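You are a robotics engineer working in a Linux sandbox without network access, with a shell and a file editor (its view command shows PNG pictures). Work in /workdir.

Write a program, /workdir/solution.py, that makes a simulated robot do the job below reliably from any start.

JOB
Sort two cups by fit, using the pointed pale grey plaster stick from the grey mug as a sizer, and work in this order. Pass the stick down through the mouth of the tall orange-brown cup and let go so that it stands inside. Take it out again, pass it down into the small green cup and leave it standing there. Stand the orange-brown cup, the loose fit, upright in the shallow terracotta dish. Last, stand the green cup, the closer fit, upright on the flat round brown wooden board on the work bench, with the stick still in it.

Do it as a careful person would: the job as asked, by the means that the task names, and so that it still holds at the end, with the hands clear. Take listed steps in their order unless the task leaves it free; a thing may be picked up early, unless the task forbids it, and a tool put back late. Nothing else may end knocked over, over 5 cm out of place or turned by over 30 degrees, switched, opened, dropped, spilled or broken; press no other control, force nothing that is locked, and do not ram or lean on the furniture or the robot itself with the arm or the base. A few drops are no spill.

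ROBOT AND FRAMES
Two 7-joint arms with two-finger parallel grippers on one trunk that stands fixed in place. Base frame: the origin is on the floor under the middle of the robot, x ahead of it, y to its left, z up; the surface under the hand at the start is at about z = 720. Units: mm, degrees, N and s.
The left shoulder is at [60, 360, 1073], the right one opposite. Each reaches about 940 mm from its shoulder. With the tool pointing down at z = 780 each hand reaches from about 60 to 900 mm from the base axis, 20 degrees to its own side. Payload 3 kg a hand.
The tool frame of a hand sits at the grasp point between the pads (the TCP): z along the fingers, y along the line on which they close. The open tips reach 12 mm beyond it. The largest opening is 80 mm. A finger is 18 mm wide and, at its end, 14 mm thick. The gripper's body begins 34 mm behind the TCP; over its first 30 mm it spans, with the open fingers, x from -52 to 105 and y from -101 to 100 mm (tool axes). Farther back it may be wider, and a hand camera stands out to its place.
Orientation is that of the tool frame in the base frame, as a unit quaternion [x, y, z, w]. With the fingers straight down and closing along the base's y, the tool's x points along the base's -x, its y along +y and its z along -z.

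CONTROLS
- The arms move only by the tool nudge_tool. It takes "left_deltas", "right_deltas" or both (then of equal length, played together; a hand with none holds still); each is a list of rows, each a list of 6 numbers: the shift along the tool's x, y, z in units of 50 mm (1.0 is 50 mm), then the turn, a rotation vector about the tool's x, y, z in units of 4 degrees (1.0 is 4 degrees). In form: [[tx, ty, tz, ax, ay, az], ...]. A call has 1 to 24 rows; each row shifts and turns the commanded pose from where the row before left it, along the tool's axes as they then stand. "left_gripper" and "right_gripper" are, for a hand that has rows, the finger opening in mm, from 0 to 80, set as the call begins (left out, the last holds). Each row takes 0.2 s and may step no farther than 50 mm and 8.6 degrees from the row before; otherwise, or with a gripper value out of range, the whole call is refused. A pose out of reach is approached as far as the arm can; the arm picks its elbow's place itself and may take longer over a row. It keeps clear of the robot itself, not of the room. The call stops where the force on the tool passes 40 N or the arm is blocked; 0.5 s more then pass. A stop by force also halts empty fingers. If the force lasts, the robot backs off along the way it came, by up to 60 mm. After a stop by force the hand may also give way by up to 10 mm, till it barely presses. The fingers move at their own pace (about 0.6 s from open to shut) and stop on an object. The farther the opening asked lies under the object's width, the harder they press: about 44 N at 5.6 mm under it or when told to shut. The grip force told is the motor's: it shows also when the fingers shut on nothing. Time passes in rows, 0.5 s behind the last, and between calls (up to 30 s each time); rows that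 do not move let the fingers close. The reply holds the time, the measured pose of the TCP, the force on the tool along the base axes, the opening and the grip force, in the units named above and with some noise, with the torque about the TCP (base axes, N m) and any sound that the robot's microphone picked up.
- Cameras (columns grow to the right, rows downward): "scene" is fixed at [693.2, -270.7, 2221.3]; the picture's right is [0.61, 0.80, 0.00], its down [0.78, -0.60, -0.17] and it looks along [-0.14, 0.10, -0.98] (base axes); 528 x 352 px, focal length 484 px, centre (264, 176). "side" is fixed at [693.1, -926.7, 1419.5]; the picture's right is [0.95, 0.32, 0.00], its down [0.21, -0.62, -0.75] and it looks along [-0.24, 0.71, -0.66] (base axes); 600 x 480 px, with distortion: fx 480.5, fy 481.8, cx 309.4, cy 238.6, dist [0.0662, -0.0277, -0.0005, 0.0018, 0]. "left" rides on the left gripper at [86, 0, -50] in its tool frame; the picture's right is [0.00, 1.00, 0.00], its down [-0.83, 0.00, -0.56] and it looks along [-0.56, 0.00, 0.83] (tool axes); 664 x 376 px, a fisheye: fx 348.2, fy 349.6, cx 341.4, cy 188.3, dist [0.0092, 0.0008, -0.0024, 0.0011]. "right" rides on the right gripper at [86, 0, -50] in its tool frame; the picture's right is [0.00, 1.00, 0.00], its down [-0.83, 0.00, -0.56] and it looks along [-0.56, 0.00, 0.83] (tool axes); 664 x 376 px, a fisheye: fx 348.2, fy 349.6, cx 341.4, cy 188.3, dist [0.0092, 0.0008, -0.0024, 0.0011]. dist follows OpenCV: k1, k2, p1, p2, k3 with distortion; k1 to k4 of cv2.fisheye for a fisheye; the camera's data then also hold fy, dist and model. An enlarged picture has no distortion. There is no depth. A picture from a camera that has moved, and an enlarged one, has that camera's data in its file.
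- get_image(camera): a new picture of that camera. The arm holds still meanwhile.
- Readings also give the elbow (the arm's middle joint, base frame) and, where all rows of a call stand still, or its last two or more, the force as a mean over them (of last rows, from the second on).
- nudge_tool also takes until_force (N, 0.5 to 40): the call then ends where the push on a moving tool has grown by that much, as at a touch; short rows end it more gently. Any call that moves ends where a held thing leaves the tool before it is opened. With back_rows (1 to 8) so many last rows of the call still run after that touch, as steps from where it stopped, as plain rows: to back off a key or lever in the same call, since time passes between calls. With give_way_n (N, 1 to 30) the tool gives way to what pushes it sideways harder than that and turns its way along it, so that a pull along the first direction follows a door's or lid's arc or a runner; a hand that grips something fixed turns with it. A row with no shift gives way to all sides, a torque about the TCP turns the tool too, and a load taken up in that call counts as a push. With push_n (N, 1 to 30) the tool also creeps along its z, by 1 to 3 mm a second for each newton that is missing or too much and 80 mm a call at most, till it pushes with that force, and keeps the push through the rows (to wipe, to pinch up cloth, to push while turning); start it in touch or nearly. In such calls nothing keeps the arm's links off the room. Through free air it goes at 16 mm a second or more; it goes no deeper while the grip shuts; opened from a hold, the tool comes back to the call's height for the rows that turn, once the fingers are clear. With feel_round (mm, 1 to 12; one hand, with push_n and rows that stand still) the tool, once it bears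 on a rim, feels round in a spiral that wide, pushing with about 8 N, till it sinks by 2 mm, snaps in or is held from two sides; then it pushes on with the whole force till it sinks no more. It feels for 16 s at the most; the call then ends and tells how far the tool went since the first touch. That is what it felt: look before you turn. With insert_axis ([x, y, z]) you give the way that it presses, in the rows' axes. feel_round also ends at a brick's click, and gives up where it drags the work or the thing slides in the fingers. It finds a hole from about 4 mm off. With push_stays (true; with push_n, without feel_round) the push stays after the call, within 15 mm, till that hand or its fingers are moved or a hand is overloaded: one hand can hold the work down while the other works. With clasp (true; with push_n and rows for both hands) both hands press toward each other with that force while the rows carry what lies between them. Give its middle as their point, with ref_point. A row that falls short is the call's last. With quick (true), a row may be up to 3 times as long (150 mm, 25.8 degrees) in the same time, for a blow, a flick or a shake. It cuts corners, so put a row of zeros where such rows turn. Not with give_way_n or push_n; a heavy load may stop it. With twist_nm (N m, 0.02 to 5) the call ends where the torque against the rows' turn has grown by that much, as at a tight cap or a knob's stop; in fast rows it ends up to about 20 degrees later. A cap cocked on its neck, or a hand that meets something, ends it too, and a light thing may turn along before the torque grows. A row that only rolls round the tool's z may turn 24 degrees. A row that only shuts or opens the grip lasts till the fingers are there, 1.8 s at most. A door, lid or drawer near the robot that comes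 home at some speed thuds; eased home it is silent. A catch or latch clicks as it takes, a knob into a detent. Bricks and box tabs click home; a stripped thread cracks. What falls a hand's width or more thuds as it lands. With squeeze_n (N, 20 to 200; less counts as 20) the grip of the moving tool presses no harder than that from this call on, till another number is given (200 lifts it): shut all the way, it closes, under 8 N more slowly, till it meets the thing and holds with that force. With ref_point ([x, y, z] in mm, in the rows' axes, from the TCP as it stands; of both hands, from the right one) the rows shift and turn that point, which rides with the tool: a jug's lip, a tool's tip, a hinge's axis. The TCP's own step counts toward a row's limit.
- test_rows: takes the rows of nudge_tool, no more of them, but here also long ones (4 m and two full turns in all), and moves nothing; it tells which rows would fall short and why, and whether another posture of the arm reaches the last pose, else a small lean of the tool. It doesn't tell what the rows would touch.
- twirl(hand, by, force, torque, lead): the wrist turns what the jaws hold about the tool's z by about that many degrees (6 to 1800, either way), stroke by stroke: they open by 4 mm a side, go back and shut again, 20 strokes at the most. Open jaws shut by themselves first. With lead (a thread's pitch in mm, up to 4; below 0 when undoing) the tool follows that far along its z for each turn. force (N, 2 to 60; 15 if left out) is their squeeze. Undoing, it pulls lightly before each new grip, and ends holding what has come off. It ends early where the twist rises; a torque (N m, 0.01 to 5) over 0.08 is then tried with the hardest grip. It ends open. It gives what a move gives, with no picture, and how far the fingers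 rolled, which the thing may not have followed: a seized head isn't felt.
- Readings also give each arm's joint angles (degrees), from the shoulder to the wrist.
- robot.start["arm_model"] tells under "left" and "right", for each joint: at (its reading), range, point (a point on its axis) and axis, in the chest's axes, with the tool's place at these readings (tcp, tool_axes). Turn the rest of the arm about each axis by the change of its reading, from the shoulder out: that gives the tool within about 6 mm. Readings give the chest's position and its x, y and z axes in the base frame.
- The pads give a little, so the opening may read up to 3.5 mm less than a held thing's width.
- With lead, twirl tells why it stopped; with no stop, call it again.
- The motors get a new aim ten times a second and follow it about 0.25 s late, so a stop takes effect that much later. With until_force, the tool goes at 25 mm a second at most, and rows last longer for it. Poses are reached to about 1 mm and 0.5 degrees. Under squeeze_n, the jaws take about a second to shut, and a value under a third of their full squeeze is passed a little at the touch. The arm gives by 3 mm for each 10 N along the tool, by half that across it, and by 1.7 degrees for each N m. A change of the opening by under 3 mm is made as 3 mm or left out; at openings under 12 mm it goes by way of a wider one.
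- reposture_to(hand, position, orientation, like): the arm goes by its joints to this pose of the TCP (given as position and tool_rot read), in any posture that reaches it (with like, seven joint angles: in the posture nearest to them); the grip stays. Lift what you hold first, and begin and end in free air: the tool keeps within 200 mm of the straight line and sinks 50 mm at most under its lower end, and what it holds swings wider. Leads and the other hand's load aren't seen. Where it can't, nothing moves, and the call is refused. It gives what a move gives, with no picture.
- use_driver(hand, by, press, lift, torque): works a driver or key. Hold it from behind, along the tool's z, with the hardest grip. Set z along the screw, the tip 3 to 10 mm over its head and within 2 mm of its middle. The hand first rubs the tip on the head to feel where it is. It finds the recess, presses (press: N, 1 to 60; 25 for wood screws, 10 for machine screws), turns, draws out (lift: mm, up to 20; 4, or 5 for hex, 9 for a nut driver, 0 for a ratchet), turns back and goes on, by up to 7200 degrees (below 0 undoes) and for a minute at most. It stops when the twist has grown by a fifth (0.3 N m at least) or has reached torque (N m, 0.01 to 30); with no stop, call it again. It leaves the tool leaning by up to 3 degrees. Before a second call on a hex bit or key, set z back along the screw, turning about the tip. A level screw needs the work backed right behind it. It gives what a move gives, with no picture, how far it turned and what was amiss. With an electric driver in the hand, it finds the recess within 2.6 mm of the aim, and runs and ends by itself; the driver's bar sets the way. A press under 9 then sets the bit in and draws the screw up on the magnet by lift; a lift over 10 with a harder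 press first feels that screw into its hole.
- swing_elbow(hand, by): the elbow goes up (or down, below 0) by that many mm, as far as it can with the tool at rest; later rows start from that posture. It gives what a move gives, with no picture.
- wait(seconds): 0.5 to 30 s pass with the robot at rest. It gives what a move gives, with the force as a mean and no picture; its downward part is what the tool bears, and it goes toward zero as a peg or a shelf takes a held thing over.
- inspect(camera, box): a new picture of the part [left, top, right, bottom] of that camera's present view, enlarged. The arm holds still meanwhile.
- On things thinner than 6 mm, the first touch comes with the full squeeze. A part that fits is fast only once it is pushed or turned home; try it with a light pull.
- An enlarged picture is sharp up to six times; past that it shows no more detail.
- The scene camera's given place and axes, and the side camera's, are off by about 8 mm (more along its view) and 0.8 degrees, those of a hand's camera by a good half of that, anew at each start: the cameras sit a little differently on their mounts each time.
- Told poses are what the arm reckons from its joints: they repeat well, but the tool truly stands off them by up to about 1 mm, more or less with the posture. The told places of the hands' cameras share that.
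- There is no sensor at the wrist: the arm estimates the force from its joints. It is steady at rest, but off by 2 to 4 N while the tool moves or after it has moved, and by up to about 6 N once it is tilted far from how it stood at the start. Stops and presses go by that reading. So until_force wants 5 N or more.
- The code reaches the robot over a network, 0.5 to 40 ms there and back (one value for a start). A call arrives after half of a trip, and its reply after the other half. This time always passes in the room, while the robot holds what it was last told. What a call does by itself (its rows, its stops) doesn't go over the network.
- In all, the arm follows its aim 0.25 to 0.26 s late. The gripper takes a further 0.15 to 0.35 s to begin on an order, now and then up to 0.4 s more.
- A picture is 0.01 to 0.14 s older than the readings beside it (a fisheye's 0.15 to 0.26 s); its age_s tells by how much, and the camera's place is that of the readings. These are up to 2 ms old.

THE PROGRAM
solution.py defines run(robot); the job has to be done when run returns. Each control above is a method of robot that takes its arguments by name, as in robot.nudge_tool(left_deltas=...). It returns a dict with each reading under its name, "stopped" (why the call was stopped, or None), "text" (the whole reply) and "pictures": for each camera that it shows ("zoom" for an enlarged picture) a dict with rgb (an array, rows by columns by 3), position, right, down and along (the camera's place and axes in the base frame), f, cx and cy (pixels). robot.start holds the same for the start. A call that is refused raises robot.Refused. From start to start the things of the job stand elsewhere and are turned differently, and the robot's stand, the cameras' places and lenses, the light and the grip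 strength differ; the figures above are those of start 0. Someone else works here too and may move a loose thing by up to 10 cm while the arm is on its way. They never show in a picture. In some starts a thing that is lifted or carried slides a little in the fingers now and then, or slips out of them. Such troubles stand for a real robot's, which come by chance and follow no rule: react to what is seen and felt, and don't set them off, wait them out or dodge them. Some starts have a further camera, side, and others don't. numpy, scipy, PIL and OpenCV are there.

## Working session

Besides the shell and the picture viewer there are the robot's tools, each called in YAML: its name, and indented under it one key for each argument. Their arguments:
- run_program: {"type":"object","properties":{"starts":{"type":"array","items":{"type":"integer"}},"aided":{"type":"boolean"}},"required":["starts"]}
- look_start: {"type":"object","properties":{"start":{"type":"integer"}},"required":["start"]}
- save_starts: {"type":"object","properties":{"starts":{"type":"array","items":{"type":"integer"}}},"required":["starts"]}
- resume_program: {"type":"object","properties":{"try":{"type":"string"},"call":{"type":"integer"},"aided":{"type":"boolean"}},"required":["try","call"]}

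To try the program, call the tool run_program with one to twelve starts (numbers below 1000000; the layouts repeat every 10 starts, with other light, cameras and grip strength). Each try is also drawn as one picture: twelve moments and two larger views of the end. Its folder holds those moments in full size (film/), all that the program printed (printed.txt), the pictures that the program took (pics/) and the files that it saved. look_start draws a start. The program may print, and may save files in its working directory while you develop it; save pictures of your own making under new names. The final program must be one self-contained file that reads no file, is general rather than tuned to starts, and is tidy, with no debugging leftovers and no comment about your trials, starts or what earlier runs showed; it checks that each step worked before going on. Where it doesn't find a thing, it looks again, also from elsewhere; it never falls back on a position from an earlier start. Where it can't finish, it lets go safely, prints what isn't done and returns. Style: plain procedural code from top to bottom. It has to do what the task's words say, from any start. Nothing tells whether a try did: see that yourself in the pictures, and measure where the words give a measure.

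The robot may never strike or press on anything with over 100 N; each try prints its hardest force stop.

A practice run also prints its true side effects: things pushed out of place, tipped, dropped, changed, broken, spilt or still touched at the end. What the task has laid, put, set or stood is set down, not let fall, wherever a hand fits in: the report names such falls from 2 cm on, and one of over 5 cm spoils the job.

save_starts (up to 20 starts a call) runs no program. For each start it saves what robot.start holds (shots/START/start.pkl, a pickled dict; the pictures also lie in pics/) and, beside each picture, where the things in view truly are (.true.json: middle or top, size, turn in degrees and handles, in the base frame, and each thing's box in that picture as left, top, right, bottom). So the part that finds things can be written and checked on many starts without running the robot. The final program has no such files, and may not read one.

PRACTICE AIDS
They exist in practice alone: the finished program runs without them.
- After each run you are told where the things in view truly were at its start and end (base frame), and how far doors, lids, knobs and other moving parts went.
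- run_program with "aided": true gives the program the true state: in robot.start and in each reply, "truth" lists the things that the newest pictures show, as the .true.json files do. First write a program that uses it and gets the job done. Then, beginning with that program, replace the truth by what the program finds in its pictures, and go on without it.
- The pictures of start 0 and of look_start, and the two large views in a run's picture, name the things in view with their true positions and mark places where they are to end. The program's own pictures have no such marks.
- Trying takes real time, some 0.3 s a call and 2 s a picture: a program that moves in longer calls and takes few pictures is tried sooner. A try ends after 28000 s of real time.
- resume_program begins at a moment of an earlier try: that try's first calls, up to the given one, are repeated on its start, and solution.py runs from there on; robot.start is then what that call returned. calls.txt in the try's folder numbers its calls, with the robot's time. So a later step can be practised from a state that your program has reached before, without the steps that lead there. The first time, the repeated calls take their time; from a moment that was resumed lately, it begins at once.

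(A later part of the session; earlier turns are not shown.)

```bash
cd /workdir && cat src/a_head.py src/b_see.py
```

```text
"""Sort two cups by fit with the plaster stick, then stand each cup in its place.

Lengths are in mm and angles in degrees, in the base frame.
A hand's pose is (x, y, z, yaw, pitch): the jaws always close level, and a pitch above zero
swings the fingers from straight down toward the yaw's direction.
A thing's place is (foot x, y, z, axis x, y, z): all things of the job are bodies of revolution.
"""
from collections import namedtuple
from itertools import combinations, product

import cv2
import numpy as np
from scipy.optimize import least_squares
from scipy.spatial.transform import Rotation

STEPS = [("stick", "brown cup"), ("stick", "green cup"), ("brown cup", "dish"), ("green cup", "board")]
MOST_MOVES = 30

UP = np.array([0.0, 0.0, 1.0])
BENCH_Z = 720.0
BENCH_AREA = np.array([[330.0, -750.0], [900.0, 620.0]])
TRAVEL_Z = 1010.0
HOVER_Z = 880.0
CAMERA_PLACE = np.array([86.0, 0.0, -50.0])
CAMERA_SIGHT = np.array([-0.48, 0.0, 0.877])

# Outer profile as (height, radius), radius of the mouth, height of the floor inside, and how far from round it is.
SHAPES = {
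    "stick": dict(profile=[(0, 4.2), (50.5, 8.7), (62, 16), (85, 12.3), (112, 2)], mouth=0, floor=112, rough=2.0),
    "mug": dict(profile=[(0, 30), (58, 31.5)], mouth=27.7, floor=6, rough=0.7),
    "mug handle": dict(profile=[(0, 6), (32, 6), (37, 3)], mouth=0, floor=0, rough=0.7),
    "brown cup": dict(profile=[(0, 29), (12, 37), (94, 39), (98, 37)], mouth=33.8, floor=7, rough=0.7),
    "green cup": dict(profile=[(0, 22), (15, 25), (59, 25), (62, 24)], mouth=20.8, floor=6, rough=0.7),
    "dish": dict(profile=[(0, 74), (34, 94.5), (40, 91.5)], mouth=88, floor=7, rough=0.7),
    "board": dict(profile=[(0, 95), (9, 95)], mouth=0, floor=9, rough=0.7),
    "wheel": dict(profile=[(0, 92), (262, 92)], mouth=0, floor=0, rough=0.7),
}
PAIL_FROM_FRONT = np.array([82.0, -34.0])

# Ranges of log brightness, log(red / blue) and log(green / red), against the grey of the bench.
COLOURS = {
    "stick": [(0.05, 1.6), (-0.25, 0.14), (-0.09, 0.12)],
    "mug": [(-0.7, 0.9), (-0.25, 0.1), (-0.06, 0.12)],
    "mug handle": [(-0.7, 0.9), (-0.25, 0.1), (-0.06, 0.12)],
    "brown cup": [(-1.3, 1.0), (0.35, 1.2), (-0.62, -0.21)],
    "green cup": [(-1.0, 1.0), (0.12, 0.8), (-0.03, 0.2)],
    "dish": [(-0.8, 1.0), (0.35, 1.2), (-0.62, -0.21)],
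    "board": [(-0.8, 0.8), (0.1, 0.52), (-0.26, -0.06)],
    "wheel": [(-1.5, 1.0), (0.3, 1.4), (-1.0, -0.32)],
}
COLOUR_BLUR = np.array([0.08, 0.03, 0.015], np.float32)
EDGE_WEIGHTS = np.array([1.0, 1.5, 2.5], np.float32)
FOUND = 0.33
UPRIGHT, LEANING, LYING = (0,), (8, 16, 24, 32), (55, 68, 79, 79, 90, 90, 102, 102, 115)

# Ways to hold a thing: how high on its axis, where the TCP stands from there (tool axes), the hand's pitch
# when the thing is upright, the opening to come with, the width to expect, a cost for the less liked,
# and how far the jaws come askew to a lying thing, which they turn as they shut.
Grip = namedtuple("Grip", "at offset tilt opening width cost skew", defaults=[0])
TOP_GRIP = Grip(89, (0, 0, 0), 0, 38, 26, 0)
NARROW_GRIP = TOP_GRIP._replace(opening=29, cost=1)
GRIPS = {
    "stick": [TOP_GRIP, NARROW_GRIP] + [Grip(68, (0, 0, -6), tilt, 46, 31, 6) for tilt in (-68, -58, -48, 48, 58)],
    "brown cup": [Grip(90, (0, aside, 0), tilt, 28, 7, abs(tilt) / 8) for aside in (-36, 36) for tilt in (0, -35, 35, -45, 45, -55, 55)],
    "green cup": [Grip(48, (0, 0, -3), tilt, 68, 49, cost) for tilt, cost in ((-56, 0), (-50, 0.5), (-62, 0.5))],
}
# These serve only to move a lying thing to where the hand has more room.
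LYING_GRIPS = {
    "stick": [Grip(at, (0, 0, -7), tilt, width + 16 + abs(skew) / 2.5, width, abs(at - 66) / 20 + abs(skew) / 8, skew)
              for at, width in ((20, 13), (38, 16), (66, 31), (84, 26))
              for tilt in range(-150, 151, 15) for skew in (0, -20, 20, -40, 40)],
    "brown cup": [Grip(at, (0, 0, -7), tilt, 80, 75, abs(at - 30) / 10) for at in (15, 30, 45) for tilt in (-90, 90)],
    "green cup": [Grip(at, (0, 0, -5), tilt, 70, 49, 0) for at in (22, 36, 50) for tilt in range(-130, 131, 20)],
}
# Where a thing can be left for a while, as (holder or None for the bare bench, slant): first its refuge, then lying.
STOPOVERS = {
    "stick": [("mug", 0), ("board", 79), ("dish", 79), ("board", 102), ("dish", 102)],
    "brown cup": [(None, 0), (None, 89)],
    "green cup": [(None, 0), (None, 90)],
}

random = np.random.default_rng(0)


class Trouble(Exception):
    """The job cannot go on."""


# ---------------------------------------------------------------- geometry

def unit(vectors):
    return vectors / (np.linalg.norm(vectors, axis=-1, keepdims=True) + 1e-9)


def heading(degrees):
    return np.array([np.cos(np.radians(degrees)), np.sin(np.radians(degrees)), 0.0])


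def bearing(vector):
    return np.degrees(np.arctan2(vector[1], vector[0]))


def lean(place):
    return np.degrees(np.arccos(np.clip(place[5], -1, 1)))


def height(name):
    return SHAPES[name]["profile"][-1][0]


def radius(name):
    return max(r for _, r in SHAPES[name]["profile"])


def middle(name, place):
    return place[..., :3] + 0.7 * height(name) * place[..., 3:]


def top(name, place):
    return place[:3] + height(name) * place[3:]


def apart(a, b):
    return np.linalg.norm(a[..., :2] - b[..., :2], axis=-1)


def surface(name, place):
    """Points all over a thing's outer wall and round its mouth."""
    heights = np.linspace(0, height(name), int(height(name) / 6) + 2)
    rings = np.c_[heights, np.interp(heights, *np.array(SHAPES[name]["profile"]).T)]
    if SHAPES[name]["mouth"]:
        rings = np.vstack([rings, [height(name), SHAPES[name]["mouth"] - 1.5]])
    across = unit(np.cross(place[3:], [0.6, 0.5, -0.6]))
    turn = np.linspace(0, 2 * np.pi, int(2.5 * radius(name)))[:, None]
    spokes = np.cos(turn) * across + np.sin(turn) * np.cross(place[3:], across)
    return np.vstack([place[:3] + h * place[3:] + r * spokes for h, r in rings])


def floor_under(bench, name, spots):
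    """The level that this thing would rest on at these spots: the bench, or the floor of a larger thing."""
    level = np.full(spots.shape[:-1], BENCH_Z)
    for other, place in bench.items():
        if radius(other) > radius(name) and lean(place) < 5 and not (other == "mug" and name == "green cup"):
            level = np.where(apart(spots, place) < radius(other), np.maximum(level, place[2] + SHAPES[other]["floor"]), level)
    return level


def stands_in(bench, name, holder):
    room, tilt = (SHAPES[holder]["mouth"], 45) if name == "stick" else (35, 5)
    waist = bench[name][:3] + height(name) / 2 * bench[name][3:]
    return lean(bench[holder]) < 5 and lean(bench[name]) < tilt and apart(waist, bench[holder]) < room


def sunk(bench, name):
    """Whether this is the stick, deep in the brown cup, where the fingers fit only in the middle of the mouth."""
    return name == "stick" and stands_in(bench, name, "brown cup")


def tool_axes(pose):
    """The tool's x, y and z axes as the columns of a matrix."""
    return Rotation.from_euler("ZY", [pose[3], 180 - pose[4]], degrees=True).as_matrix()


def hand_boxes(opening):
    """The hand as boxes (low corner, high corner) in its tool frame, from the fingers to the wrist."""
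    w = opening / 2
    return np.array([
        [(-9, w, -6), (9, w + 14.2, 12)], [(-9, -w - 14.2, -6), (9, -w, 12)],
        [(-10, w + 4, -14), (10, w + 20, -8)], [(-10, -w - 20, -14), (10, -w - 4, -8)],
        [(-11, w + 4, -34), (11, w + 26, -16)], [(-11, -w - 26, -34), (11, -w - 4, -16)],
        [(-20, -101, -108), (20, 101, -34)],
        [(-53, -18, -82), (-20, 18, -42)],
        [(20, -10, -98), (75, 10, -68)], [(72, -22, -82), (108, 22, -45)],
        [(-48, -48, -260), (48, 48, -108)],
        [(-148, -80, -260), (148, 80, -175)], [(-80, -148, -260), (80, 148, -175)],
    ], float)


def box_corners(boxes):
    return np.array([list(product(*box.T)) for box in boxes])


# ---------------------------------------------------------------- cameras

def camera_of(picture, mount):
    """A hand camera's model, corrected by its mount's error (shift and turn in its own axes)."""
    told = Rotation.from_matrix(np.array([picture["right"], picture["down"], picture["along"]]).T)
    return dict(eye=np.array(picture["position"]) + told.apply(mount[:3]),
                axes=(told * Rotation.from_rotvec(mount[3:], degrees=True)).as_matrix(),
                focal=np.array([picture["f"], picture["fy"]]),
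                centre=np.array([picture["cx"], picture["cy"]]),
                lens=np.r_[picture["dist"][3::-1], 1.0])


def project(view, points):
    local = (points - view["eye"]) @ view["axes"]
    aside = np.hypot(local[..., 0], local[..., 1]) + 1e-9
    angle = np.minimum(np.arctan2(aside, local[..., 2]), 1.5)
    scale = angle * np.polyval(view["lens"], angle ** 2) / aside
    return view["centre"] + view["focal"] * local[..., :2] * scale[..., None]


def back_project(view, pixels, z):
    """Where the rays of these pixels meet the level z."""
    flat = (pixels - view["centre"]) / view["focal"]
    bent = angle = np.linalg.norm(flat, axis=-1, keepdims=True)
    for _ in range(4):
        angle = bent / np.polyval(view["lens"], angle ** 2)
    rays = np.concatenate([np.sin(angle) * unit(flat), np.cos(angle)], -1) @ view["axes"].T
    return view["eye"] + rays * ((z - view["eye"][2]) / np.minimum(rays[..., 2], -0.01))[..., None]


def sample(image, pixels):
    return cv2.remap(image, pixels.astype(np.float32), None, cv2.INTER_LINEAR)


def log_colours(picture):
    return np.log(cv2.GaussianBlur(picture["rgb"].astype(np.float32), (0, 0), 0.8) + 8)


def bench_grey(pictures):
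    pixels = np.vstack([log_colours(p)[20:260:4, 120:-120:4].reshape(-1, 3) for p in pictures])
    return np.median(pixels[np.ptp(pixels, axis=1) < 0.4], axis=0)


def hide(view, bodies):
    """This view without the pixels that these bodies cover."""
    hidden = np.zeros(view["free"].shape, np.uint8)
    for points in bodies:
        cv2.fillConvexPoly(hidden, cv2.convexHull(project(view, points).astype(np.int32)), 1)
    return {**view, "free": view["free"] * (1 - cv2.dilate(hidden, np.ones((9, 9), np.uint8)))}


def view_of(picture, mount, grey):
    """A picture made ready for fitting: its camera, its colours and the pixels that the hand leaves free."""
    view = camera_of(picture, mount)
    red, green, blue = np.moveaxis(log_colours(picture) - grey, -1, 0)
    view["colours"] = np.dstack([(red + green + blue) / 3, red - blue, green - red]).astype(np.float32)
    view["free"] = np.ones(red.shape, np.float32)
    return hide(view, picture["fingers"])


# ---------------------------------------------------------------- finding things

def likeness(name, colours):
    low, high = np.array(COLOURS[name], np.float32).T
    inside = np.clip(0.5 + np.minimum(colours - low, high - colours) / (4 * COLOUR_BLUR), 0, 1)
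    return inside[..., 0] * inside[..., 1] * inside[..., 2]


def outlines(name, places, eye, detail):
    """The closed lines that a thing shows to the eye at each of these places, with a weight for each point."""
    h, r = np.array(SHAPES[name]["profile"], float).T
    foot, axis = places[:, None, :3], places[:, None, 3:]
    eye_height = ((eye - foot) * axis).sum(-1)
    toward = eye - foot - eye_height[..., None] * axis + 1e-4
    side = np.cross(axis, unit(toward))

    def turned(heights, radii, angles):
        spokes = np.cos(angles)[..., None] * unit(toward) + np.sin(angles)[..., None] * side
        return foot + heights[:, None] * axis + radii[:, None] * spokes

    grazing = (r[:-1] + np.diff(r) / np.diff(h) * (eye_height - h[:-1])) / np.linalg.norm(toward, axis=-1)
    grazing = np.arccos(np.clip(np.c_[np.sign(eye_height), grazing, np.sign(h[-1] - eye_height)], -1, 1))
    steps = np.linspace(0, 2 * len(h) - 1, (2 * len(h) - 1) * detail + 1)
    blend = np.maximum(0, 1 - abs(np.r_[steps, steps[-2:0:-1]][:, None] - np.arange(2 * len(h))))
    angles = np.repeat(grazing, 2, axis=1)[:, 1:-1] @ blend.T
    angles[:, len(steps):] *= -1
    heights = blend @ np.repeat(h, 2)
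    weights = abs(np.sin(angles)) > 1e-6
    if name == "stick":
        # A standing stick's shaft is mostly hidden in its holder.
        weights = weights & ((heights > 58) | (places[:, 5:] < 0.7) | (places[:, 2:3] > BENCH_Z + 40))
    lines = [(turned(heights, blend @ np.repeat(r, 2), angles), weights)]
    if SHAPES[name]["mouth"]:
        ring = np.linspace(0, -2 * np.pi, 4 * detail, endpoint=False)
        mouth = turned(np.full_like(ring, h[-1] - 1), np.full_like(ring, SHAPES[name]["mouth"]), ring)
        lines.append((mouth, 0.6 * (eye_height > h[-1]) * np.ones_like(ring)))
    return lines


def match(name, places, views, slack=0.0, detail=12):
    """How well the views show the thing at each place, from 0 to 1: its colour inside an edge all round."""
    found = seen = whole = 0
    for view in views:
        distance = np.linalg.norm(places[:, :3] + places[:, 3:] * height(name) / 2 - view["eye"], axis=1)
        gap = np.hypot(1.5, np.hypot(slack, SHAPES[name]["rough"]) * view["focal"][0] / distance)[:, None, None]
        for points, weights in outlines(name, places, view["eye"], detail):
            pixels = project(view, points)
            along = np.roll(pixels, -1, axis=1) - np.roll(pixels, 1, axis=1)
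            outward = unit(along[..., ::-1] * [-1, 1]) * gap * np.resize([0.6, 1.0, 1.4], (pixels.shape[1], 1))
            inner, outer = sample(view["colours"], pixels - outward), sample(view["colours"], pixels + outward)
            edge = np.linalg.norm((inner - outer) * EDGE_WEIGHTS, axis=-1)
            weights = weights * np.linalg.norm(along, axis=-1)
            free = weights * sample(view["free"], pixels)
            found += (free * likeness(name, inner) * edge / (edge + 0.2)).sum(1)
            seen += free.sum(1)
            whole += weights.sum(1)
    return found / (seen + 0.1 * whole / len(views) + 1e-9)


def resting(name, places, bench):
    """These places, raised or lowered so that the thing rests on what is under it."""
    h, r = np.array(SHAPES[name]["profile"], float).T
    rings = places[:, None, :3] + h[:, None] * places[:, None, 3:]
    lowest = rings[..., 2] - r * np.sqrt(np.maximum(0, 1 - places[:, 5:] ** 2))
    return places + np.outer((floor_under(bench, name, rings) - lowest).max(1), np.r_[UP, 0, 0, 0])


def guesses(name, view, bench, slants, count=5000):
    """Random places of the thing that would put it on pixels of its colour."""
    odds = (likeness(name, view["colours"]) * view["free"]).ravel().astype(float) + 1e-9
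    rows, columns = np.unravel_index(random.choice(odds.size, count, p=odds / odds.sum()), view["free"].shape)
    slant = np.radians(random.choice(slants, count))
    turn = random.uniform(0, 2 * np.pi, count)
    axes = np.c_[np.sin(slant) * np.cos(turn), np.sin(slant) * np.sin(turn), np.cos(slant)]
    places = resting(name, np.c_[np.zeros((count, 3)), axes], {})
    spots = back_project(view, np.c_[columns, rows].astype(float), middle(name, places)[:, 2] + 5)
    places[:, :2] = (spots - middle(name, places))[:, :2] + random.normal(0, radius(name) / 3, (count, 2))
    return resting(name, places, bench)


def refine(name, places, views, bench, upright, spread):
    """Improves these places by ever smaller random changes; returns the best one and its match."""
    lever = 0.7 * height(name)
    while spread > 0.2:
        trials = np.repeat(places[:, None], 30 if upright else 80, axis=1)
        shift, swing = random.normal(0, spread, (2, *trials.shape[:2], 3)) * random.random((2, *trials.shape[:2], 1))
        shift[:, 0] = swing[:, 0] = 0
        axes = trials[..., 3:] if upright else unit(trials[..., 3:] + 3 * swing / lever)
        trials = np.concatenate([middle(name, trials) + shift - lever * axes, axes], -1)
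        trials = resting(name, trials.reshape(-1, 6), bench).reshape(trials.shape)
        scores = match(name, trials.reshape(-1, 6), views, 0.7 * spread, 4 if spread > 2 else 16).reshape(len(places), -1)
        best = np.argsort(-scores.max(1))[:max(2, len(places) * 2 // 3)]
        places = trials[best, scores.argmax(1)[best]]
        spread *= 0.75 if upright else 0.82
    return places[0], match(name, places[:1], views)[0]


def search(name, views, bench, slants=UPRIGHT, near=None):
    """The best place for a thing in these views, anywhere on the bench or near a spot, and its match."""
    upright = slants == UPRIGHT
    places = np.vstack([guesses(name, view, bench, slants) for view in views])
    spots = middle(name, places)[:, :2]
    keep = ((spots > BENCH_AREA[0]) & (spots < BENCH_AREA[1])).all(1)
    if near is not None:
        keep &= apart(spots, near) < 140
    places = random.permutation(places[keep])[:2000 if upright else 6000]
    if not len(places):
        return np.r_[0, 0, 0, UP], 0.0
    spread = 2 + radius(name) / 7
    return refine(name, places[np.argsort(-match(name, places, views, spread, 3))[:24]], views, bench, upright, spread)


def doubt(name, place, bench):
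    """How much better than usual a thing has to match at a place where it is seldom found."""
    if name != "stick":
        return 0.0 if lean(place) < 5 else 0.02
    holders = ("mug", "brown cup", "green cup")
    if "mug" not in bench or any(stands_in({**bench, name: place}, name, holder) for holder in holders):
        return 0.0 if lean(place) < 5 else 0.02
    return 0.12 if lean(place) > 50 else 0.22


def best_place(name, views, bench, near=None):
    """As search, for a thing that may stand, lean or lie."""
    best, best_score = None, -1
    for slants in (UPRIGHT, LEANING, LYING) if name in GRIPS else (UPRIGHT,):
        place, score = search(name, views, bench, slants, near)
        score -= doubt(name, place, bench)
        if score > best_score and (slants == UPRIGHT or lean(place) > 6):
            best, best_score = place, score
        if name != "stick" and best_score > 0.5:
            break
    return best, best_score


def held_place(view, assumed, position, axes):
    """The place of the held stick, which may have slid or turned between the pads from the place assumed."""
    place = assumed
    for spread in (1, 0.7, 0.5, 0.3, 0.15):
        slides = random.normal(0, spread, (600, 3)) * [4, 1, 4] @ axes.T
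        turns = Rotation.from_rotvec(random.normal(0, spread, (600, 3)) * [3, 10, 0] @ axes.T, degrees=True)
        trials = np.vstack([place, np.c_[position + turns.apply(place[:3] - position) + slides, turns.apply(place[3:])]])
        strayed = np.linalg.norm(middle("stick", trials) - middle("stick", assumed), axis=1)
        place = trials[(match("stick", trials, [view], 2 * spread, 8) - 0.004 * strayed).argmax()]
    before, after = match("stick", np.array([assumed, place]), [view])
    dev("held %.2f" % before, "stick", place, after, [view])  #DEV
    return place if after > max(FOUND, before + 0.05) and np.linalg.norm(place - assumed) > 6 else assumed


def greys_in_cup(view, cup):
    """Rows of (eye, ray, how grey) for the rays that pass through the brown cup's mouth."""
    grid = np.mgrid[-36:37:1.5, -36:37:1.5, 0:1].reshape(3, -1).T
    spots = top("brown cup", cup) + grid[np.linalg.norm(grid, axis=1) < 36]
    pixels = project(view, spots)[None]
    brightness, red_blue, green_red = sample(view["colours"], pixels)[0].T
    redness = red_blue - 1.5 * green_red
    wall = redness > np.median(redness) - 0.25
    wall_redness = np.maximum(0.3, np.polyval(np.polyfit(brightness[wall], redness[wall], 1), brightness))
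    rows = np.c_[np.tile(view["eye"], (len(spots), 1)), unit(spots - view["eye"]), np.clip(2.1 - 2.5 * redness / wall_redness, 0, 1)]
    return rows[sample(view["free"], pixels)[0] > 0.9]


def place_in_cup(views, cup):
    """The stick's place in the brown cup by the grey that shows in its mouth, and the share of that grey it explains."""
    rows = np.vstack([greys_in_cup(view, cup) for view in views])
    heights = np.linspace(1, height("stick") - 1, 23)[:, None]
    radii = np.interp(heights, *np.array(SHAPES["stick"]["profile"]).T)

    def place_of(ends):
        slant = (ends[2:] - ends[:2]) / height("stick")
        return np.r_[cup[:2] + ends[:2], cup[2] + SHAPES["brown cup"]["floor"] + 4 * np.hypot(*slant),
                     slant, np.sqrt(max(0.1, 1 - slant @ slant))]

    def misfit(ends, softness, rows):
        foot, axis = np.split(place_of(ends), 2)
        eyes, rays = rows[:, :3] - foot, rows[:, 3:6]
        crossings = eyes + ((heights - eyes @ axis) / (rays @ axis))[..., None] * rays
        depth = (radii - np.linalg.norm(crossings - heights[..., None] * axis, axis=-1)).max(0)
        return np.clip(0.5 + depth / softness, 0, 1) - rows[:, 6]

    starts = [np.zeros(4)] + [np.r_[-5 * heading(b)[:2], 28 * heading(b)[:2]] for b in range(0, 360, 30)]
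    ends = min(starts, key=lambda start: (misfit(start, 8, rows[::3]) ** 2).sum())
    ends = least_squares(misfit, ends + 1, args=(8, rows[::3])).x
    fit = least_squares(misfit, ends, args=(3, rows))
    place = place_of(fit.x)
    if lean(place) < 6:
        place = np.r_[place[:2] + 65 * place[3:5], cup[2] + SHAPES["brown cup"]["floor"], UP]
    return place, 1 - ((fit.fun ** 2).sum() + 100) / ((rows[:, 6] ** 2).sum() + 100)


def wheel_place(view, bench):
    """Where the near end of the potter's wheel with its tall pail stands, by its red housing, or None."""
    view = hide(view, [surface(name, bench[name]) for name in ("dish", "brown cup")])
    red = (likeness("wheel", view["colours"]) * view["free"] > 0.5).astype(np.uint8)
    rows, columns = np.nonzero(cv2.erode(red, np.ones((5, 5), np.uint8)))
    spots = back_project(view, np.c_[columns, rows].astype(float), BENCH_Z + 60)
    if len(spots) < 500:
        return None
    front = np.median(spots[spots[:, 0] < np.percentile(spots[:, 0], 3)], axis=0)
    return np.r_[front[:2] + PAIL_FROM_FRONT, BENCH_Z, UP]
```

```bash
cd /workdir && cat src/c_cal.py src/d_move.py
```

```text
# ---------------------------------------------------------------- the cameras' mounts

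def bench_map(view, grid):
    """The marks on the bench as this view shows them from above, and where they can be trusted."""
    pixels = project(view, grid)
    colours = sample(view["colours"], pixels)
    marks = cv2.GaussianBlur(colours[..., 0], (0, 0), 1) - cv2.GaussianBlur(colours[..., 0], (0, 0), 6)
    steep = unit(view["eye"] - grid)[..., 2] > 0.6
    bare = (abs(colours[..., 1]) < 0.3) & (abs(colours[..., 2]) < 0.1)
    return marks, steep & bare & (sample(view["free"], pixels) > 0.99)


def shared_marks(views, centre, reach, half=18):
    """Rows of (view, other view, pixel, other pixel) for the marks on the bench that two views share."""
    steps = np.arange(-280.0, 280.0)
    grid = np.dstack([*np.meshgrid(centre[0] + steps, centre[1] + steps, indexing="ij"), np.full((560, 560), BENCH_Z)])
    maps = [bench_map(view, grid) for view in views]
    wide = half + reach
    pairs = []
    for a, b in combinations(range(len(views)), 2):
        for i, j in product(range(wide, len(steps) - wide, 24), repeat=2):
            patch, around = np.s_[i - half:i + half, j - half:j + half], np.s_[i - wide:i + wide, j - wide:j + wide]
            if not (maps[a][1][patch].all() and maps[b][1][patch].all()):
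                continue
            fit = cv2.matchTemplate(maps[b][0][around], maps[a][0][patch], cv2.TM_CCOEFF_NORMED)
            u, v = np.unravel_index(fit.argmax(), fit.shape)
            if fit[u, v] < 0.8 or min(u, v) == 0 or max(u, v) == 2 * reach:
                continue
            before, after = fit[[u - 1, u], [v, v - 1]], fit[[u + 1, u], [v, v + 1]]
            shift = np.array([u, v]) - reach + (before - after) / (2 * (before + after - 2 * fit[u, v]) - 1e-9)
            pairs.append([a, b, *project(views[a], grid[i, j]), *project(views[b], grid[i, j] + np.r_[shift, 0])])
    return np.array(pairs).reshape(-1, 6)


def mount_error(pictures, grey, centre):
    """The error of a camera's mount that makes its pictures of the bench agree, or None if they do not."""
    def disagreement(mount, pairs):
        spots = np.zeros((2, len(pairs), 3))
        for (k, picture), end in product(enumerate(pictures), (0, 1)):
            mine = pairs[:, end] == k
            spots[end, mine] = back_project(camera_of(picture, mount), pairs[mine, 2 + 2 * end:4 + 2 * end], BENCH_Z)
        return (spots[0] - spots[1])[:, :2].ravel()

    mount = np.zeros(6)
    for reach in (24, 4):
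        pairs = shared_marks([view_of(p, mount, grey) for p in pictures], centre, reach)
        if len(pairs) < 30:
            return None
        fit = least_squares(disagreement, mount, loss="soft_l1", f_scale=0.3, args=(pairs,))
        mount = fit.x
    print("cal", len(pairs), mount.round(2), np.median(abs(fit.fun)).round(2))  #DEV
    return mount if np.median(abs(fit.fun)) < 0.6 else None


# ---------------------------------------------------------------- moving

def read(arm, quantity):
    return arm["reading"][arm["name"] + "_" + quantity]


def frame_of(arm):
    return np.array(read(arm, "position")), Rotation.from_quat(read(arm, "tool_rot")).as_matrix()


def note(arm, reading):
    """Takes in a reading; the yaw counts on past a half turn, as the wrist does."""
    arm["reading"] = reading
    position, axes = frame_of(arm)
    yaw = arm["pose"][3] + (bearing(axes[:, 1]) - 90 - arm["pose"][3] + 180) % 360 - 180
    arm["pose"] = np.r_[position, yaw, np.degrees(np.arctan2(axes[:, 2] @ heading(yaw), -axes[2, 2]))]


def shifted(pose, shift):
    return pose + np.r_[shift, 0, 0]


def backed(pose, distance):
    return shifted(pose, -distance * tool_axes(pose)[:, 2])


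def at_least(pose, z):
    return shifted(pose, max(0, z - pose[2]) * UP)


def between(start, end, step, turn):
    count = max(np.linalg.norm(end[:3] - start[:3]) / step, np.linalg.norm(end[3:] - start[3:]) / turn, 1)
    return np.linspace(start, end, int(np.ceil(count)) + 1)[1:]


def rows_through(arm, poses):
    position, axes = frame_of(arm)
    rows = []
    for pose in poses:
        turn = Rotation.from_matrix(axes.T @ tool_axes(pose)).as_rotvec(degrees=True)
        rows.append(np.r_[(pose[:3] - position) @ axes / 50, turn / 4].tolist())
        position, axes = pose[:3], tool_axes(pose)
    return rows


def play(arm, rows, **options):
    note(arm, arm["robot"].nudge_tool(**{arm["name"] + "_deltas": rows}, **options))
    return not arm["reading"]["stopped"]


def move(arm, pose, step=40, **options):
    """Goes straight to a pose, by so many mm a row; False if the move was stopped."""
    for _ in range(8):
        poses = between(arm["pose"], pose, step, min(7, 2 + step / 8))
        if not play(arm, rows_through(arm, poses[:24]), **options):
            return False
        if len(poses) <= 24:
            return True
    return False


def feel(arm, pose, step=5):
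    """Goes slowly to a pose and ends at a touch; False if it touched."""
    return move(arm, pose, step, until_force=6)


def high_road(start, end):
    return [at_least(start, TRAVEL_Z), at_least(end, TRAVEL_Z), end]


def travel(arm, pose):
    """Goes to a pose by way of a height that clears all things, once the other arm is out of the way."""
    if arm["other"]["out"]:
        park(arm["other"])
    arm["out"] = True
    for stage in high_road(arm["pose"], pose):
        if abs(stage - arm["pose"]).max() > 3 and not move(arm, stage):
            return False
    return abs(pose - arm["pose"]).max() < 8


def park(arm):
    move(arm, at_least(arm["pose"], TRAVEL_Z))
    move(arm, np.array([400, 450 * arm["side"], 1100, 0, 0]))
    arm["out"] = False


def set_jaws(arm, opening, squeeze=30):
    play(arm, [[0.0] * 6] * 3, squeeze_n=squeeze, **{arm["name"] + "_gripper": float(np.clip(opening, 0, 80))})
    return read(arm, "gripper_width")


def reachable(arm, path):
    poses = np.vstack([between(a, b, 400, 60) for a, b in zip([arm["pose"], *path], path)])
    reply = arm["robot"].test_rows(**{arm["name"] + "_deltas": rows_through(arm, poses[:24])})
    return "fall short" not in reply["text"]


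def shoulder(arm):
    return np.array([60, 360 * arm["side"]])


def easy_yaw(arm, spot):
    """The middle of the yaws that the wrist can take over this spot."""
    return bearing(spot[:2] - shoulder(arm)) - 45 * arm["side"]


# ---------------------------------------------------------------- looking

def in_base(arm, local):
    """A place that is given in the tool's frame, in the base frame."""
    position, axes = frame_of(arm)
    return np.r_[position + axes @ local[:3], axes @ local[3:]]


def in_tool(arm, place):
    position, axes = frame_of(arm)
    return np.r_[(place[:3] - position) @ axes, place[3:] @ axes]


def photograph(arm):
    note(arm, arm["robot"].wait(seconds=0.5))
    picture = dict(arm["robot"].get_image(camera=arm["name"])["pictures"][arm["name"]])
    position, axes = frame_of(arm)
    picture["fingers"] = position + box_corners(hand_boxes(read(arm, "gripper_width"))[:6]) @ axes.T
    return picture


def look(arm):
    return view_of(photograph(arm), arm["mount"], arm["grey"])


def pose_to_see(spot, distance, yaw, pitch):
    """The pose that has this spot in the free part of the hand camera's picture."""
    pose = np.array([*spot, yaw, pitch], float)
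    return shifted(pose, -tool_axes(pose) @ (CAMERA_PLACE + distance * CAMERA_SIGHT))


def sweep(arm, x=620):
    """Pictures of this arm's half of the bench from high up."""
    pictures = []
    for y in (420, 120):
        travel(arm, pose_to_see([x, y * arm["side"], BENCH_Z], 430, 0, -20))
        pictures.append(photograph(arm))
    return pictures


def calibrate(arm):
    """Finds the error of the hand camera's mount; returns the views that it took."""
    pictures = sweep(arm)
    arm["grey"] = bench_grey(pictures)
    for y in (170, 60):
        centre = np.array([580, y * arm["side"], BENCH_Z])
        for distance, turn, pitch in ((240, 0, 0), (300, -90, -10), (260, -160, -30)):
            travel(arm, pose_to_see(centre, distance, turn * arm["side"], pitch))
            pictures.append(photograph(arm))
        arm["mount"] = mount_error(pictures, arm["grey"], centre)
        if arm["mount"] is not None:
            return [view_of(picture, arm["mount"], arm["grey"]) for picture in pictures]
    raise Trouble(f"the {arm['name']} hand's pictures of the bench do not agree")


def hunt(arms, bench, name, views=()):
    """Searches the whole bench for a thing, in these views and then in new ones."""
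    for x in (620, 520, 720, None):
        if views:
            place, score = best_place(name, views, bench)
            dev("hunt", name, place, score, views)  #DEV
            if score > FOUND:
                return update(bench, name, place)
        if x:
            views = [view_of(picture, arm["mount"], arm["grey"]) for arm in arms for picture in sweep(arm, x)]
    raise Trouble(f"the {name} is nowhere to be seen")


def survey(arms, bench):
    """Calibrates both hand cameras and finds all things of the job."""
    seen = [calibrate(arm) for arm in arms]
    for name in ("board", "dish", "brown cup", "green cup", "stick"):
        hunt(arms, bench, name, seen[0][:2] + seen[1][:2])
    views = seen[0] + seen[1]
    bench["mug"], score = search("mug", views, bench, near=bench["stick"])
    dev("mug", "mug", bench["mug"], score, views)  #DEV
    if score < FOUND - 0.05:
        hunt(arms, bench, "mug", views)
    handles = np.array([np.r_[bench["mug"][:3] + 44 * UP + 33 * heading(b), heading(b)] for b in range(0, 360, 5)])
    bench["mug handle"] = handles[match("mug handle", handles, views).argmax()]
    wheel = wheel_place(views[0], bench)
    dev("wheel", wheel)  #DEV
    if wheel is not None:
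        bench["wheel"] = wheel


def riders(bench, name):
    """The things that go along with this one."""
    if name == "mug" and "mug handle" in bench:
        return ["mug handle"] + ["stick"] * bool(stands_in(bench, "stick", name))
    return ["stick"] if "cup" in name and "stick" in bench and stands_in(bench, "stick", name) else []


def update(bench, name, place):
    if name in bench:
        for rider in riders(bench, name):
            bench[rider] = bench[rider] + np.r_[place[:3] - bench[name][:3], 0, 0, 0]
    bench[name] = place


def in_sight(view, name, place):
    pixels = project(view, surface(name, place)[None, ::7])
    return sample(view["free"], pixels).mean() > 0.75


def check_neighbours(bench, name, views):
    """Notes the new places of the things round this one that someone has moved."""
    for other in ("board", "dish", "brown cup", "green cup", "mug"):
        showing = [view for view in views if in_sight(view, other, bench[other])]
        if other != name and showing and apart(bench[other], bench[name]) < 250:
            before = match(other, bench[other][None], showing, 2)[0]
            if before < FOUND:
                place, score = search(other, views, bench, near=bench[other])
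                dev("neighbour %.2f" % before, other, place, score, views)  #DEV
                if score > max(FOUND + 0.05, before + 0.1):
                    update(bench, other, place)


def by_reach(arms, spots):
    """Both arms, the one first that reaches these spots with more ease; the arm at work is preferred."""
    return sorted(arms, key=lambda arm: max(apart(spot, shoulder(arm)) for spot in spots) - 150 * arm["out"])


def peer_into_cup(arm, bench):
    """Looks straight down into the brown cup from three places; True if the stick is in it."""
    yaw = easy_yaw(arm, bench["brown cup"])
    poses = [pose_to_see(bench["brown cup"][:3] + 55 * heading(yaw + turn), 275, yaw, -22) for turn in (180, 60, -60)]
    travel(arm, poses[0])
    views = []
    for pose in poses:
        move(arm, pose)
        views.append(look(arm))
    check_neighbours(bench, "stick", views)
    cup, score = refine("brown cup", bench["brown cup"][None], views, bench, True, 6)
    if score < FOUND:
        return False
    bench["brown cup"] = cup
    place, score = place_in_cup(views, cup)
    dev("peer", "stick", place, score, views)  #DEV
    if score > 0.6:
        bench["stick"] = place
    return score > 0.6


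def locate(arms, bench, name, bound_for=()):
    """Looks at a thing from two sides and notes its place; searches for it if it is not there."""
    for _ in range(4):
        spot = middle(name, bench[name])
        arm = by_reach(arms, [spot, *bound_for])[0]
        by_the_cup = name == "stick" and apart(spot, bench["brown cup"]) < 50
        if by_the_cup and peer_into_cup(arm, bench):
            return
        views = []
        for yaw in sorted(easy_yaw(arm, spot) + np.array([-40, 40]), key=lambda yaw: abs(yaw - arm["pose"][3])):
            travel(arm, np.r_[spot[:2] - 15 * heading(yaw)[:2], TRAVEL_Z, yaw, 0])
            views.append(look(arm))
        check_neighbours(bench, name, views)
        place, score = best_place(name, views, bench, near=spot)
        dev("locate", name, place, score, views)  #DEV
        if score < FOUND:
            hunt(arms, bench, name)
            continue
        update(bench, name, place)
        if apart(middle(name, place), spot) < 60 and (by_the_cup or not sunk(bench, name)):
            return
    raise Trouble(f"the {name} cannot be made out")


def confirm(bench, name, view):
    """Takes a last look at a thing from close by; returns how far off its known place it is, infinite if unseen."""
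    known = bench[name]
    if lean(known) > 5:
        score = match(name, known[None], [view], 3)[0]
        dev("confirm tipped", name, known, score, [view])  #DEV
        return 0.0 if score > FOUND else np.inf
    place, score = refine(name, known[None], [view], bench, True, 2.5)
    if score < FOUND + 0.12:
        place, score = max((place, score), search(name, [view], bench, near=known), key=lambda found: found[1])
    dev("confirm", name, place, score, [view])  #DEV
    if score < FOUND:
        return np.inf
    update(bench, name, place)
    return apart(place, known)
```

```bash
cd /workdir && cat src/e_plan.py src/f_job.py
```

```text
# ---------------------------------------------------------------- planning

def obstacles(bench, without):
    return np.vstack([surface(name, place) for name, place in bench.items() if name not in without])


def clearance(pose, opening, points, bench):
    """The least gap between the hand in this pose and these points or the ground."""
    boxes, axes = hand_boxes(opening), tool_axes(pose)
    local = (points[apart(points, pose) < 320] - pose[:3]) @ axes
    gap = 100.0
    for low, high in boxes:
        near = local[(local[:, 2] > low[2] - 15) & (local[:, 2] < high[2] + 15)]
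        gap = np.linalg.norm(near - np.clip(near, low, high), axis=1).min(initial=gap)
    corners = pose[:3] + box_corners(boxes) @ axes.T
    flat = {name: bench[name] for name in ("board", "dish")}
    return min(gap, (corners[..., 2] - floor_under(flat, "stick", corners)).min())


def standing_in(bench, holder):
    return np.r_[bench[holder][:3] + SHAPES[holder]["floor"] * UP, UP]


def free_spot(bench, name):
    """A place on the bare bench, among the things of the job and near this one, that has room all round."""
    corners = [bench[other][:2] for other in ("mug", "dish", "board", "brown cup", "green cup")]
    spots = random.dirichlet(np.full(5, 0.4), 2000) @ corners
    room = np.min([apart(spots, middle(other, place)) - radius(other) for other, place in bench.items() if other != name], axis=0)
    return np.r_[spots[(8 * np.minimum(room, radius(name) + 50) - apart(spots, bench[name])).argmax()], BENCH_Z, UP]


def goal_of(bench, name, holder, slant):
    """A thing's place in a holder or, without one, on a free spot: upright, or laid down with its top toward the robot."""
    goal = standing_in(bench, holder) if holder else free_spot(bench, name)
    if not slant:
        return goal
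    axis = Rotation.from_euler("y", -slant, degrees=True).apply(UP)
    return resting(name, np.r_[goal[:3] - height(name) / 2 * axis, axis][None], bench)[0] + np.r_[4 * UP, 0, 0, 0]


def holding_pose(place, grip, yaw, pitch):
    pose = np.r_[place[:3] + grip.at * place[3:], yaw, pitch]
    return shifted(pose, tool_axes(pose) @ grip.offset)


def lean_toward(place, yaw):
    return np.degrees(np.arctan2(place[3:] @ heading(yaw), place[5]))


def attitudes(arm, place, grip):
    """The yaws and pitches from which this grip meets a thing at this place."""
    low, high = easy_yaw(arm, place) + np.array([-180, 180])
    if lean(place) < 5:
        return [(yaw, grip.tilt) for yaw in np.arange(low, high, 10)]
    yaws = bearing(place[3:]) + grip.skew + 180 * np.arange(-3, 4)
    turns = [(yaw, grip.tilt - lean_toward(place, yaw)) for yaw in yaws]
    return [(yaw, pitch) for yaw, pitch in turns if low < yaw < high and abs(pitch) < 70]


def ways(arm, bench, place, grips, points, yaw_before):
    """The grips and poses in which the hand fits round a thing at this place, the roomiest and handiest first."""
    options = []
    least = 2 if lean(place) > 45 else 0.5
    for grip in grips:
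        for yaw, pitch in attitudes(arm, place, grip):
            pose = holding_pose(place, grip, yaw, pitch)
            if any(np.linalg.norm(pose - failed) < 25 for failed in arm["failed"]):
                continue
            room = clearance(pose, grip.opening, points, bench)
            if room > least:
                room = min(room, *(clearance(backed(pose, d), grip.opening, points, bench) for d in (12, 30, 60)))
            if room > least:
                cost = grip.cost + abs(yaw - yaw_before) / 150 - 1.5 * np.log(min(room, 12)) - 2 * tool_axes(pose)[0, 2]
                options.append((cost, grip, pose))
    return [option[1:] for option in sorted(options, key=lambda option: option[0])]


def way_in(pose):
    """From the hover to the thing."""
    return [at_least(backed(pose, 60), HOVER_Z), backed(pose, 60), pose]


def way_over(bench, name, grip, start, end):
    """From a pose that holds a thing, up and over the other things to above another pose."""
    others = [other for other in bench if other not in (name, *riders(bench, name), "wheel")]
    track = between(start, end, 15, 15)
    span = max(grip.at, height(name) - grip.at)
    reach = radius(name) + abs(grip.offset[1]) + 20 + span * abs(np.sin(np.radians(track[:, 4] - grip.tilt))).max()
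    tops = [surface(other, bench[other])[:, 2].max() for other in others
            if apart(track, middle(other, bench[other])).min() < radius(other) + reach]
    z = max([BENCH_Z + 10, *tops]) + 18 + span
    points = obstacles(bench, (name, *riders(bench, name)))
    while min(clearance(at_least(pose, z), grip.opening, points, bench) for pose in track) < 8 and z < TRAVEL_Z:
        z += 15
    return [at_least(start, z), at_least(end, z)]


def plan_set_down(arm, bench, name, grip, start, goal, lead=()):
    """A pose in reach for standing a held thing at the goal, or None."""
    grip = NARROW_GRIP if grip == TOP_GRIP else grip
    for _, pose in ways(arm, bench, goal, [grip], obstacles(bench, (name, *riders(bench, name))), start[3])[:20]:
        if reachable(arm, [*lead, *way_over(bench, name, grip, start, pose), pose, backed(pose, 60)]):
            return pose
    return None


def plan(arm, bench, name, goal):
    """A grip and a pose to take a thing in, such that this arm can stand it at the goal, or None."""
    upright = {rider: standing_in(bench, name) for rider in riders(bench, name)}
    points = obstacles({**bench, **upright}, ["stick"] if name == "stick" and lean(bench[name]) < 45 else [])
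    if sunk(bench, name):
        # In the cup's mouth the open fingers have play only across the line on which they close.
        options = [(grip, pose) for grip, pose in ways(arm, bench, standing_in(bench, "brown cup"), [NARROW_GRIP], points, arm["pose"][3])
                   if abs((bench[name][:3] - pose[:3]) @ tool_axes(pose)[:, 1]) < 1.2]
    else:
        options = ways(arm, bench, bench[name], (LYING_GRIPS if lean(goal) > 5 else GRIPS)[name], points, arm["pose"][3])
    failures = []
    for grip, pose in options[:50]:
        lead = [*high_road(arm["pose"], way_in(pose)[0])[:2], *way_in(pose)[1:]]
        if failures.count(grip) < 2 and reachable(arm, lead):
            if plan_set_down(arm, bench, name, grip, pose, goal, lead) is not None:
                return grip, pose
            failures.append(grip)
    return None


# ---------------------------------------------------------------- handling

def withdraw(arm):
    move(arm, backed(arm["pose"], 20), 6)
    move(arm, backed(arm["pose"], 45), 15)
    move(arm, at_least(arm["pose"], HOVER_Z), 25)


def take(arm, bench, name, grip, pose):
    """Grips a thing, going by a last look at it; True if it is in the hand."""
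    if not travel(arm, way_in(pose)[0]):
        arm["failed"].append(pose)
        return False
    set_jaws(arm, grip.opening)
    view = look(arm)
    check_neighbours(bench, name, [view])
    if confirm(bench, "brown cup" if sunk(bench, name) else name, view) > 6:
        return False
    pose = holding_pose(bench[name], grip, *pose[3:])
    if sunk(bench, name):
        centred = holding_pose(standing_in(bench, "brown cup"), grip, *pose[3:])
        pose = shifted(centred, tool_axes(pose) @ np.clip((pose - centred)[:3] @ tool_axes(pose), [-2.5, -0.6, 0], [2.5, 0.6, 0]))
    arrived = move(arm, backed(pose, 60), 15) and feel(arm, backed(pose, 38)) and move(arm, backed(pose, 38)) and feel(arm, pose)
    dev("take", name, arrived, grip, pose, arm)  #DEV
    if arrived:
        arm["width"] = set_jaws(arm, 0)
        dev("shut", name, arm)  #DEV
        if abs(arm["width"] - grip.width) < 3 + grip.width / 7:
            arm["load"] = {thing: in_tool(arm, bench[thing]) for thing in (name, *riders(bench, name))}
            return True
        set_jaws(arm, grip.opening)
    arm["failed"].append(pose)
    withdraw(arm)
    return False


def still_held(arm):
    return abs(read(arm, "gripper_width") - arm["width"]) < 3


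def carry(arm, path):
    """Takes the load along a path; False if it got stuck or slipped out."""
    for pose in path:
        if not (move(arm, pose, 18) and still_held(arm)):
            dev("carry failed", arm)  #DEV
            return False
    return True


def look_past_load(arm, grip):
    """A view of what lies beyond the held thing; notes if the stick, held by its top, has turned in the fingers."""
    view = look(arm)
    if grip in (TOP_GRIP, NARROW_GRIP):
        arm["load"]["stick"] = in_tool(arm, held_place(view, in_base(arm, arm["load"]["stick"]), *frame_of(arm)))
    return hide(view, [surface(thing, in_base(arm, local)) for thing, local in arm["load"].items()])


def placing_pose(local, goal, yaw):
    """The pose at this yaw that puts a thing, held at this place in the tool's frame, at the goal."""
    pose = np.r_[goal[:3], yaw, np.degrees(np.arctan2(-local[3], -local[5])) - lean_toward(goal, yaw)]
    return shifted(pose, -tool_axes(pose) @ (local[:3] + 30 * local[3:]) + 30 * goal[3:])


def lower(arm, pose):
    """Lowers the load till it stands; False if it met something else on the way, or nothing."""
    if feel(arm, shifted(pose, 12 * UP)) and still_held(arm):
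        move(arm, shifted(pose, 12 * UP))
        feel(arm, shifted(pose, -8 * UP), 1.5)
    dev("lower", pose, arm)  #DEV
    return still_held(arm) and -7 < arm["pose"][2] - pose[2] < 13


def bring(arm, bench, name, grip, holder, slant):
    """Carries the held thing to its holder, or without one to a free spot, and lowers it there; True once it is down."""
    for _ in range(4):
        goal = goal_of(bench, name, holder, slant)
        pose = plan_set_down(arm, bench, name, grip, arm["pose"], goal)
        if pose is None or not carry(arm, way_over(bench, name, grip, arm["pose"], pose)):
            return False
        view = look_past_load(arm, grip)
        if holder:
            off = confirm(bench, holder, view)
            if off == np.inf and not (carry(arm, [shifted(arm["pose"], 130 * UP)])
                                      and confirm(bench, holder, look_past_load(arm, grip)) < np.inf):
                return False
            if off > 8:
                continue
            goal = goal_of(bench, name, holder, slant)
        exact = placing_pose(arm["load"][name], goal, pose[3])
        if holder == "brown cup":
            exact[:2] = goal[:2] + np.clip(exact[:2] - goal[:2], -1.5, 1.5)
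        if not carry(arm, [at_least(exact, arm["pose"][2])]):
            return False
        if lower(arm, exact):
            return True
        if not still_held(arm):
            return False
        arm["failed"].append(pose)
    return False


def let_go(arm, bench, opening):
    for thing, local in arm["load"].items():
        bench[thing] = resting(thing, in_base(arm, local)[None], bench)[0]
    arm["load"] = {}
    set_jaws(arm, opening)
    note(arm, arm["robot"].wait(seconds=0.5))
    withdraw(arm)


def give_up_load(arm, bench, opening):
    """Lowers what the hand still holds till it bears on something, and lets it go."""
    if still_held(arm):
        feel(arm, np.r_[arm["pose"][:2], BENCH_Z + 20, arm["pose"][3:]], 3)
    let_go(arm, bench, opening)


def transfer(arm, bench, name, holder, slant, grip, pose):
    """Moves a thing to its holder; True if it was set down there."""
    if not take(arm, bench, name, grip, pose):
        return False
    arrived = bring(arm, bench, name, grip, holder, slant)
    if arrived or (still_held(arm) and bring(arm, bench, name, grip, *STOPOVERS[name][0])):
        let_go(arm, bench, arm["width"] + 4.5 if grip in (TOP_GRIP, NARROW_GRIP) else grip.opening)
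    else:
        give_up_load(arm, bench, max(grip.opening, arm["width"] + 4.5))
    return arrived


def centre_stick(arms, bench):
    """Pinches the point of a stick that leans or stands aside in the brown cup, and stands it up in the middle."""
    stick, goal = bench["stick"], standing_in(bench, "brown cup")
    arm = by_reach(arms, [goal])[0]
    rim = top("brown cup", bench["brown cup"])[2]
    point = stick[:3] + min((rim + 5 - stick[2]) / stick[5], height("stick") - 3) * stick[3:]
    outward = unit((point - goal[:3]) * [1, 1, 0] if lean(stick) < 5 else stick[3:] * [1, 1, 0])
    yaw = min(bearing(outward) + 180 * np.arange(-2, 3), key=lambda yaw: abs(yaw - easy_yaw(arm, goal)))
    pose = np.r_[point[:2], rim + 13.5, yaw, 0]
    travel(arm, backed(pose, 45))
    set_jaws(arm, 32)
    if confirm(bench, "brown cup", look(arm)) < 4 and feel(arm, pose):
        dev("pinch", lean(stick), arm)  #DEV
        if set_jaws(arm, 0, squeeze=20) > 7:
            upright = placing_pose(in_tool(arm, stick), goal, yaw)
            move(arm, shifted(pose, 2 * UP))
            move(arm, shifted(upright, 2.5 * UP), 2.5)
            feel(arm, shifted(upright, -1.5 * UP), 1)
            dev("righted", arm)  #DEV
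            set_jaws(arm, read(arm, "gripper_width") + 4)
            set_jaws(arm, 32)
        else:
            # Too little of the point shows over the rim: the shut fingers push it across, which levers the foot inward.
            move(arm, backed(pose, 25), 10)
            move(arm, shifted(backed(pose, 25), 22 * outward))
            if feel(arm, shifted(pose, 22 * outward)):
                feel(arm, np.r_[goal[:2] - 8 * outward[:2], pose[2:]], 3)
            dev("pushed", arm)  #DEV
    move(arm, at_least(arm["pose"], HOVER_Z), 10)


def advance(arms, bench, name, holder):
    """Makes one move toward standing a thing in its holder, straight or by way of a stopover; True if it got there."""
    stopovers = STOPOVERS[name] if lean(bench[name]) > 45 else STOPOVERS[name][:1]
    for target, slant in [(holder, 0), *stopovers]:
        goal = goal_of(bench, name, target, slant)
        for arm in by_reach(arms, [bench[name], goal]):
            if arm["other"]["out"]:
                park(arm["other"])
            found = plan(arm, bench, name, goal)
            dev("plan", name, target, arm["name"], found)  #DEV
            if found:
                return transfer(arm, bench, name, target, slant, *found) and (target, slant) == (holder, 0)
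    if not any(arm["failed"] for arm in arms):
        raise Trouble(f"the hands find no way to take the {name}")
    for arm in arms:
        arm["failed"].clear()
    return False


# ---------------------------------------------------------------- the job

def unfinished(bench, done):
    """The steps still to do; once the stick has stood in the brown cup, that step stays done."""
    return [step for step in STEPS if step not in done or (step != STEPS[0] and not stands_in(bench, *step))]


def work(arms, bench, done):
    in_view = None
    for _ in range(MOST_MOVES):
        name, holder = unfinished(bench, done)[0]
        if lean(bench[holder]) >= 5:
            name, holder = holder, None
        if in_view != name:
            locate(arms, bench, name, [bench[holder or name]])
        done.discard((name, holder))
        if sunk(bench, name) and (lean(bench[name]) > 5 or apart(bench[name], bench["brown cup"]) > 5):
            centre_stick(arms, bench)
            in_view = None
            continue
        arrived = advance(arms, bench, name, holder)
        if holder and not arrived:
            locate(arms, bench, holder)
        locate(arms, bench, name)
        if name == "green cup":
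            locate(arms, bench, "stick")
        in_view = name
        if holder and arrived and stands_in(bench, name, holder):
            done.add((name, holder))
        if not unfinished(bench, done):
            in_view = "brown cup"
            locate(arms, bench, in_view)
        if not unfinished(bench, done):
            return
    raise Trouble("too many moves have failed")


def run(robot):
    arms = [dict(robot=robot, name=name, side=side, pose=np.zeros(5), out=True, load={}, failed=[])
            for name, side in (("left", 1), ("right", -1))]
    for arm, other in (arms, arms[::-1]):
        arm["other"] = other
        note(arm, robot.start)
    bench, done = {}, set()
    try:
        survey(arms, bench)
        work(arms, bench, done)
        print("Done: the brown cup stands in the dish, the green cup with the stick on the board.")
    except (Trouble, robot.Refused) as trouble:
        print(f"Stopped: {trouble}.")
        for name, holder in unfinished(bench, done):
            print(f"Not done: standing the {name} {'on' if holder == 'board' else 'in'} the {holder}.")
    for arm in arms:
        if arm["load"]:
            give_up_load(arm, bench, arm["width"] + 10)
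        park(arm)
```

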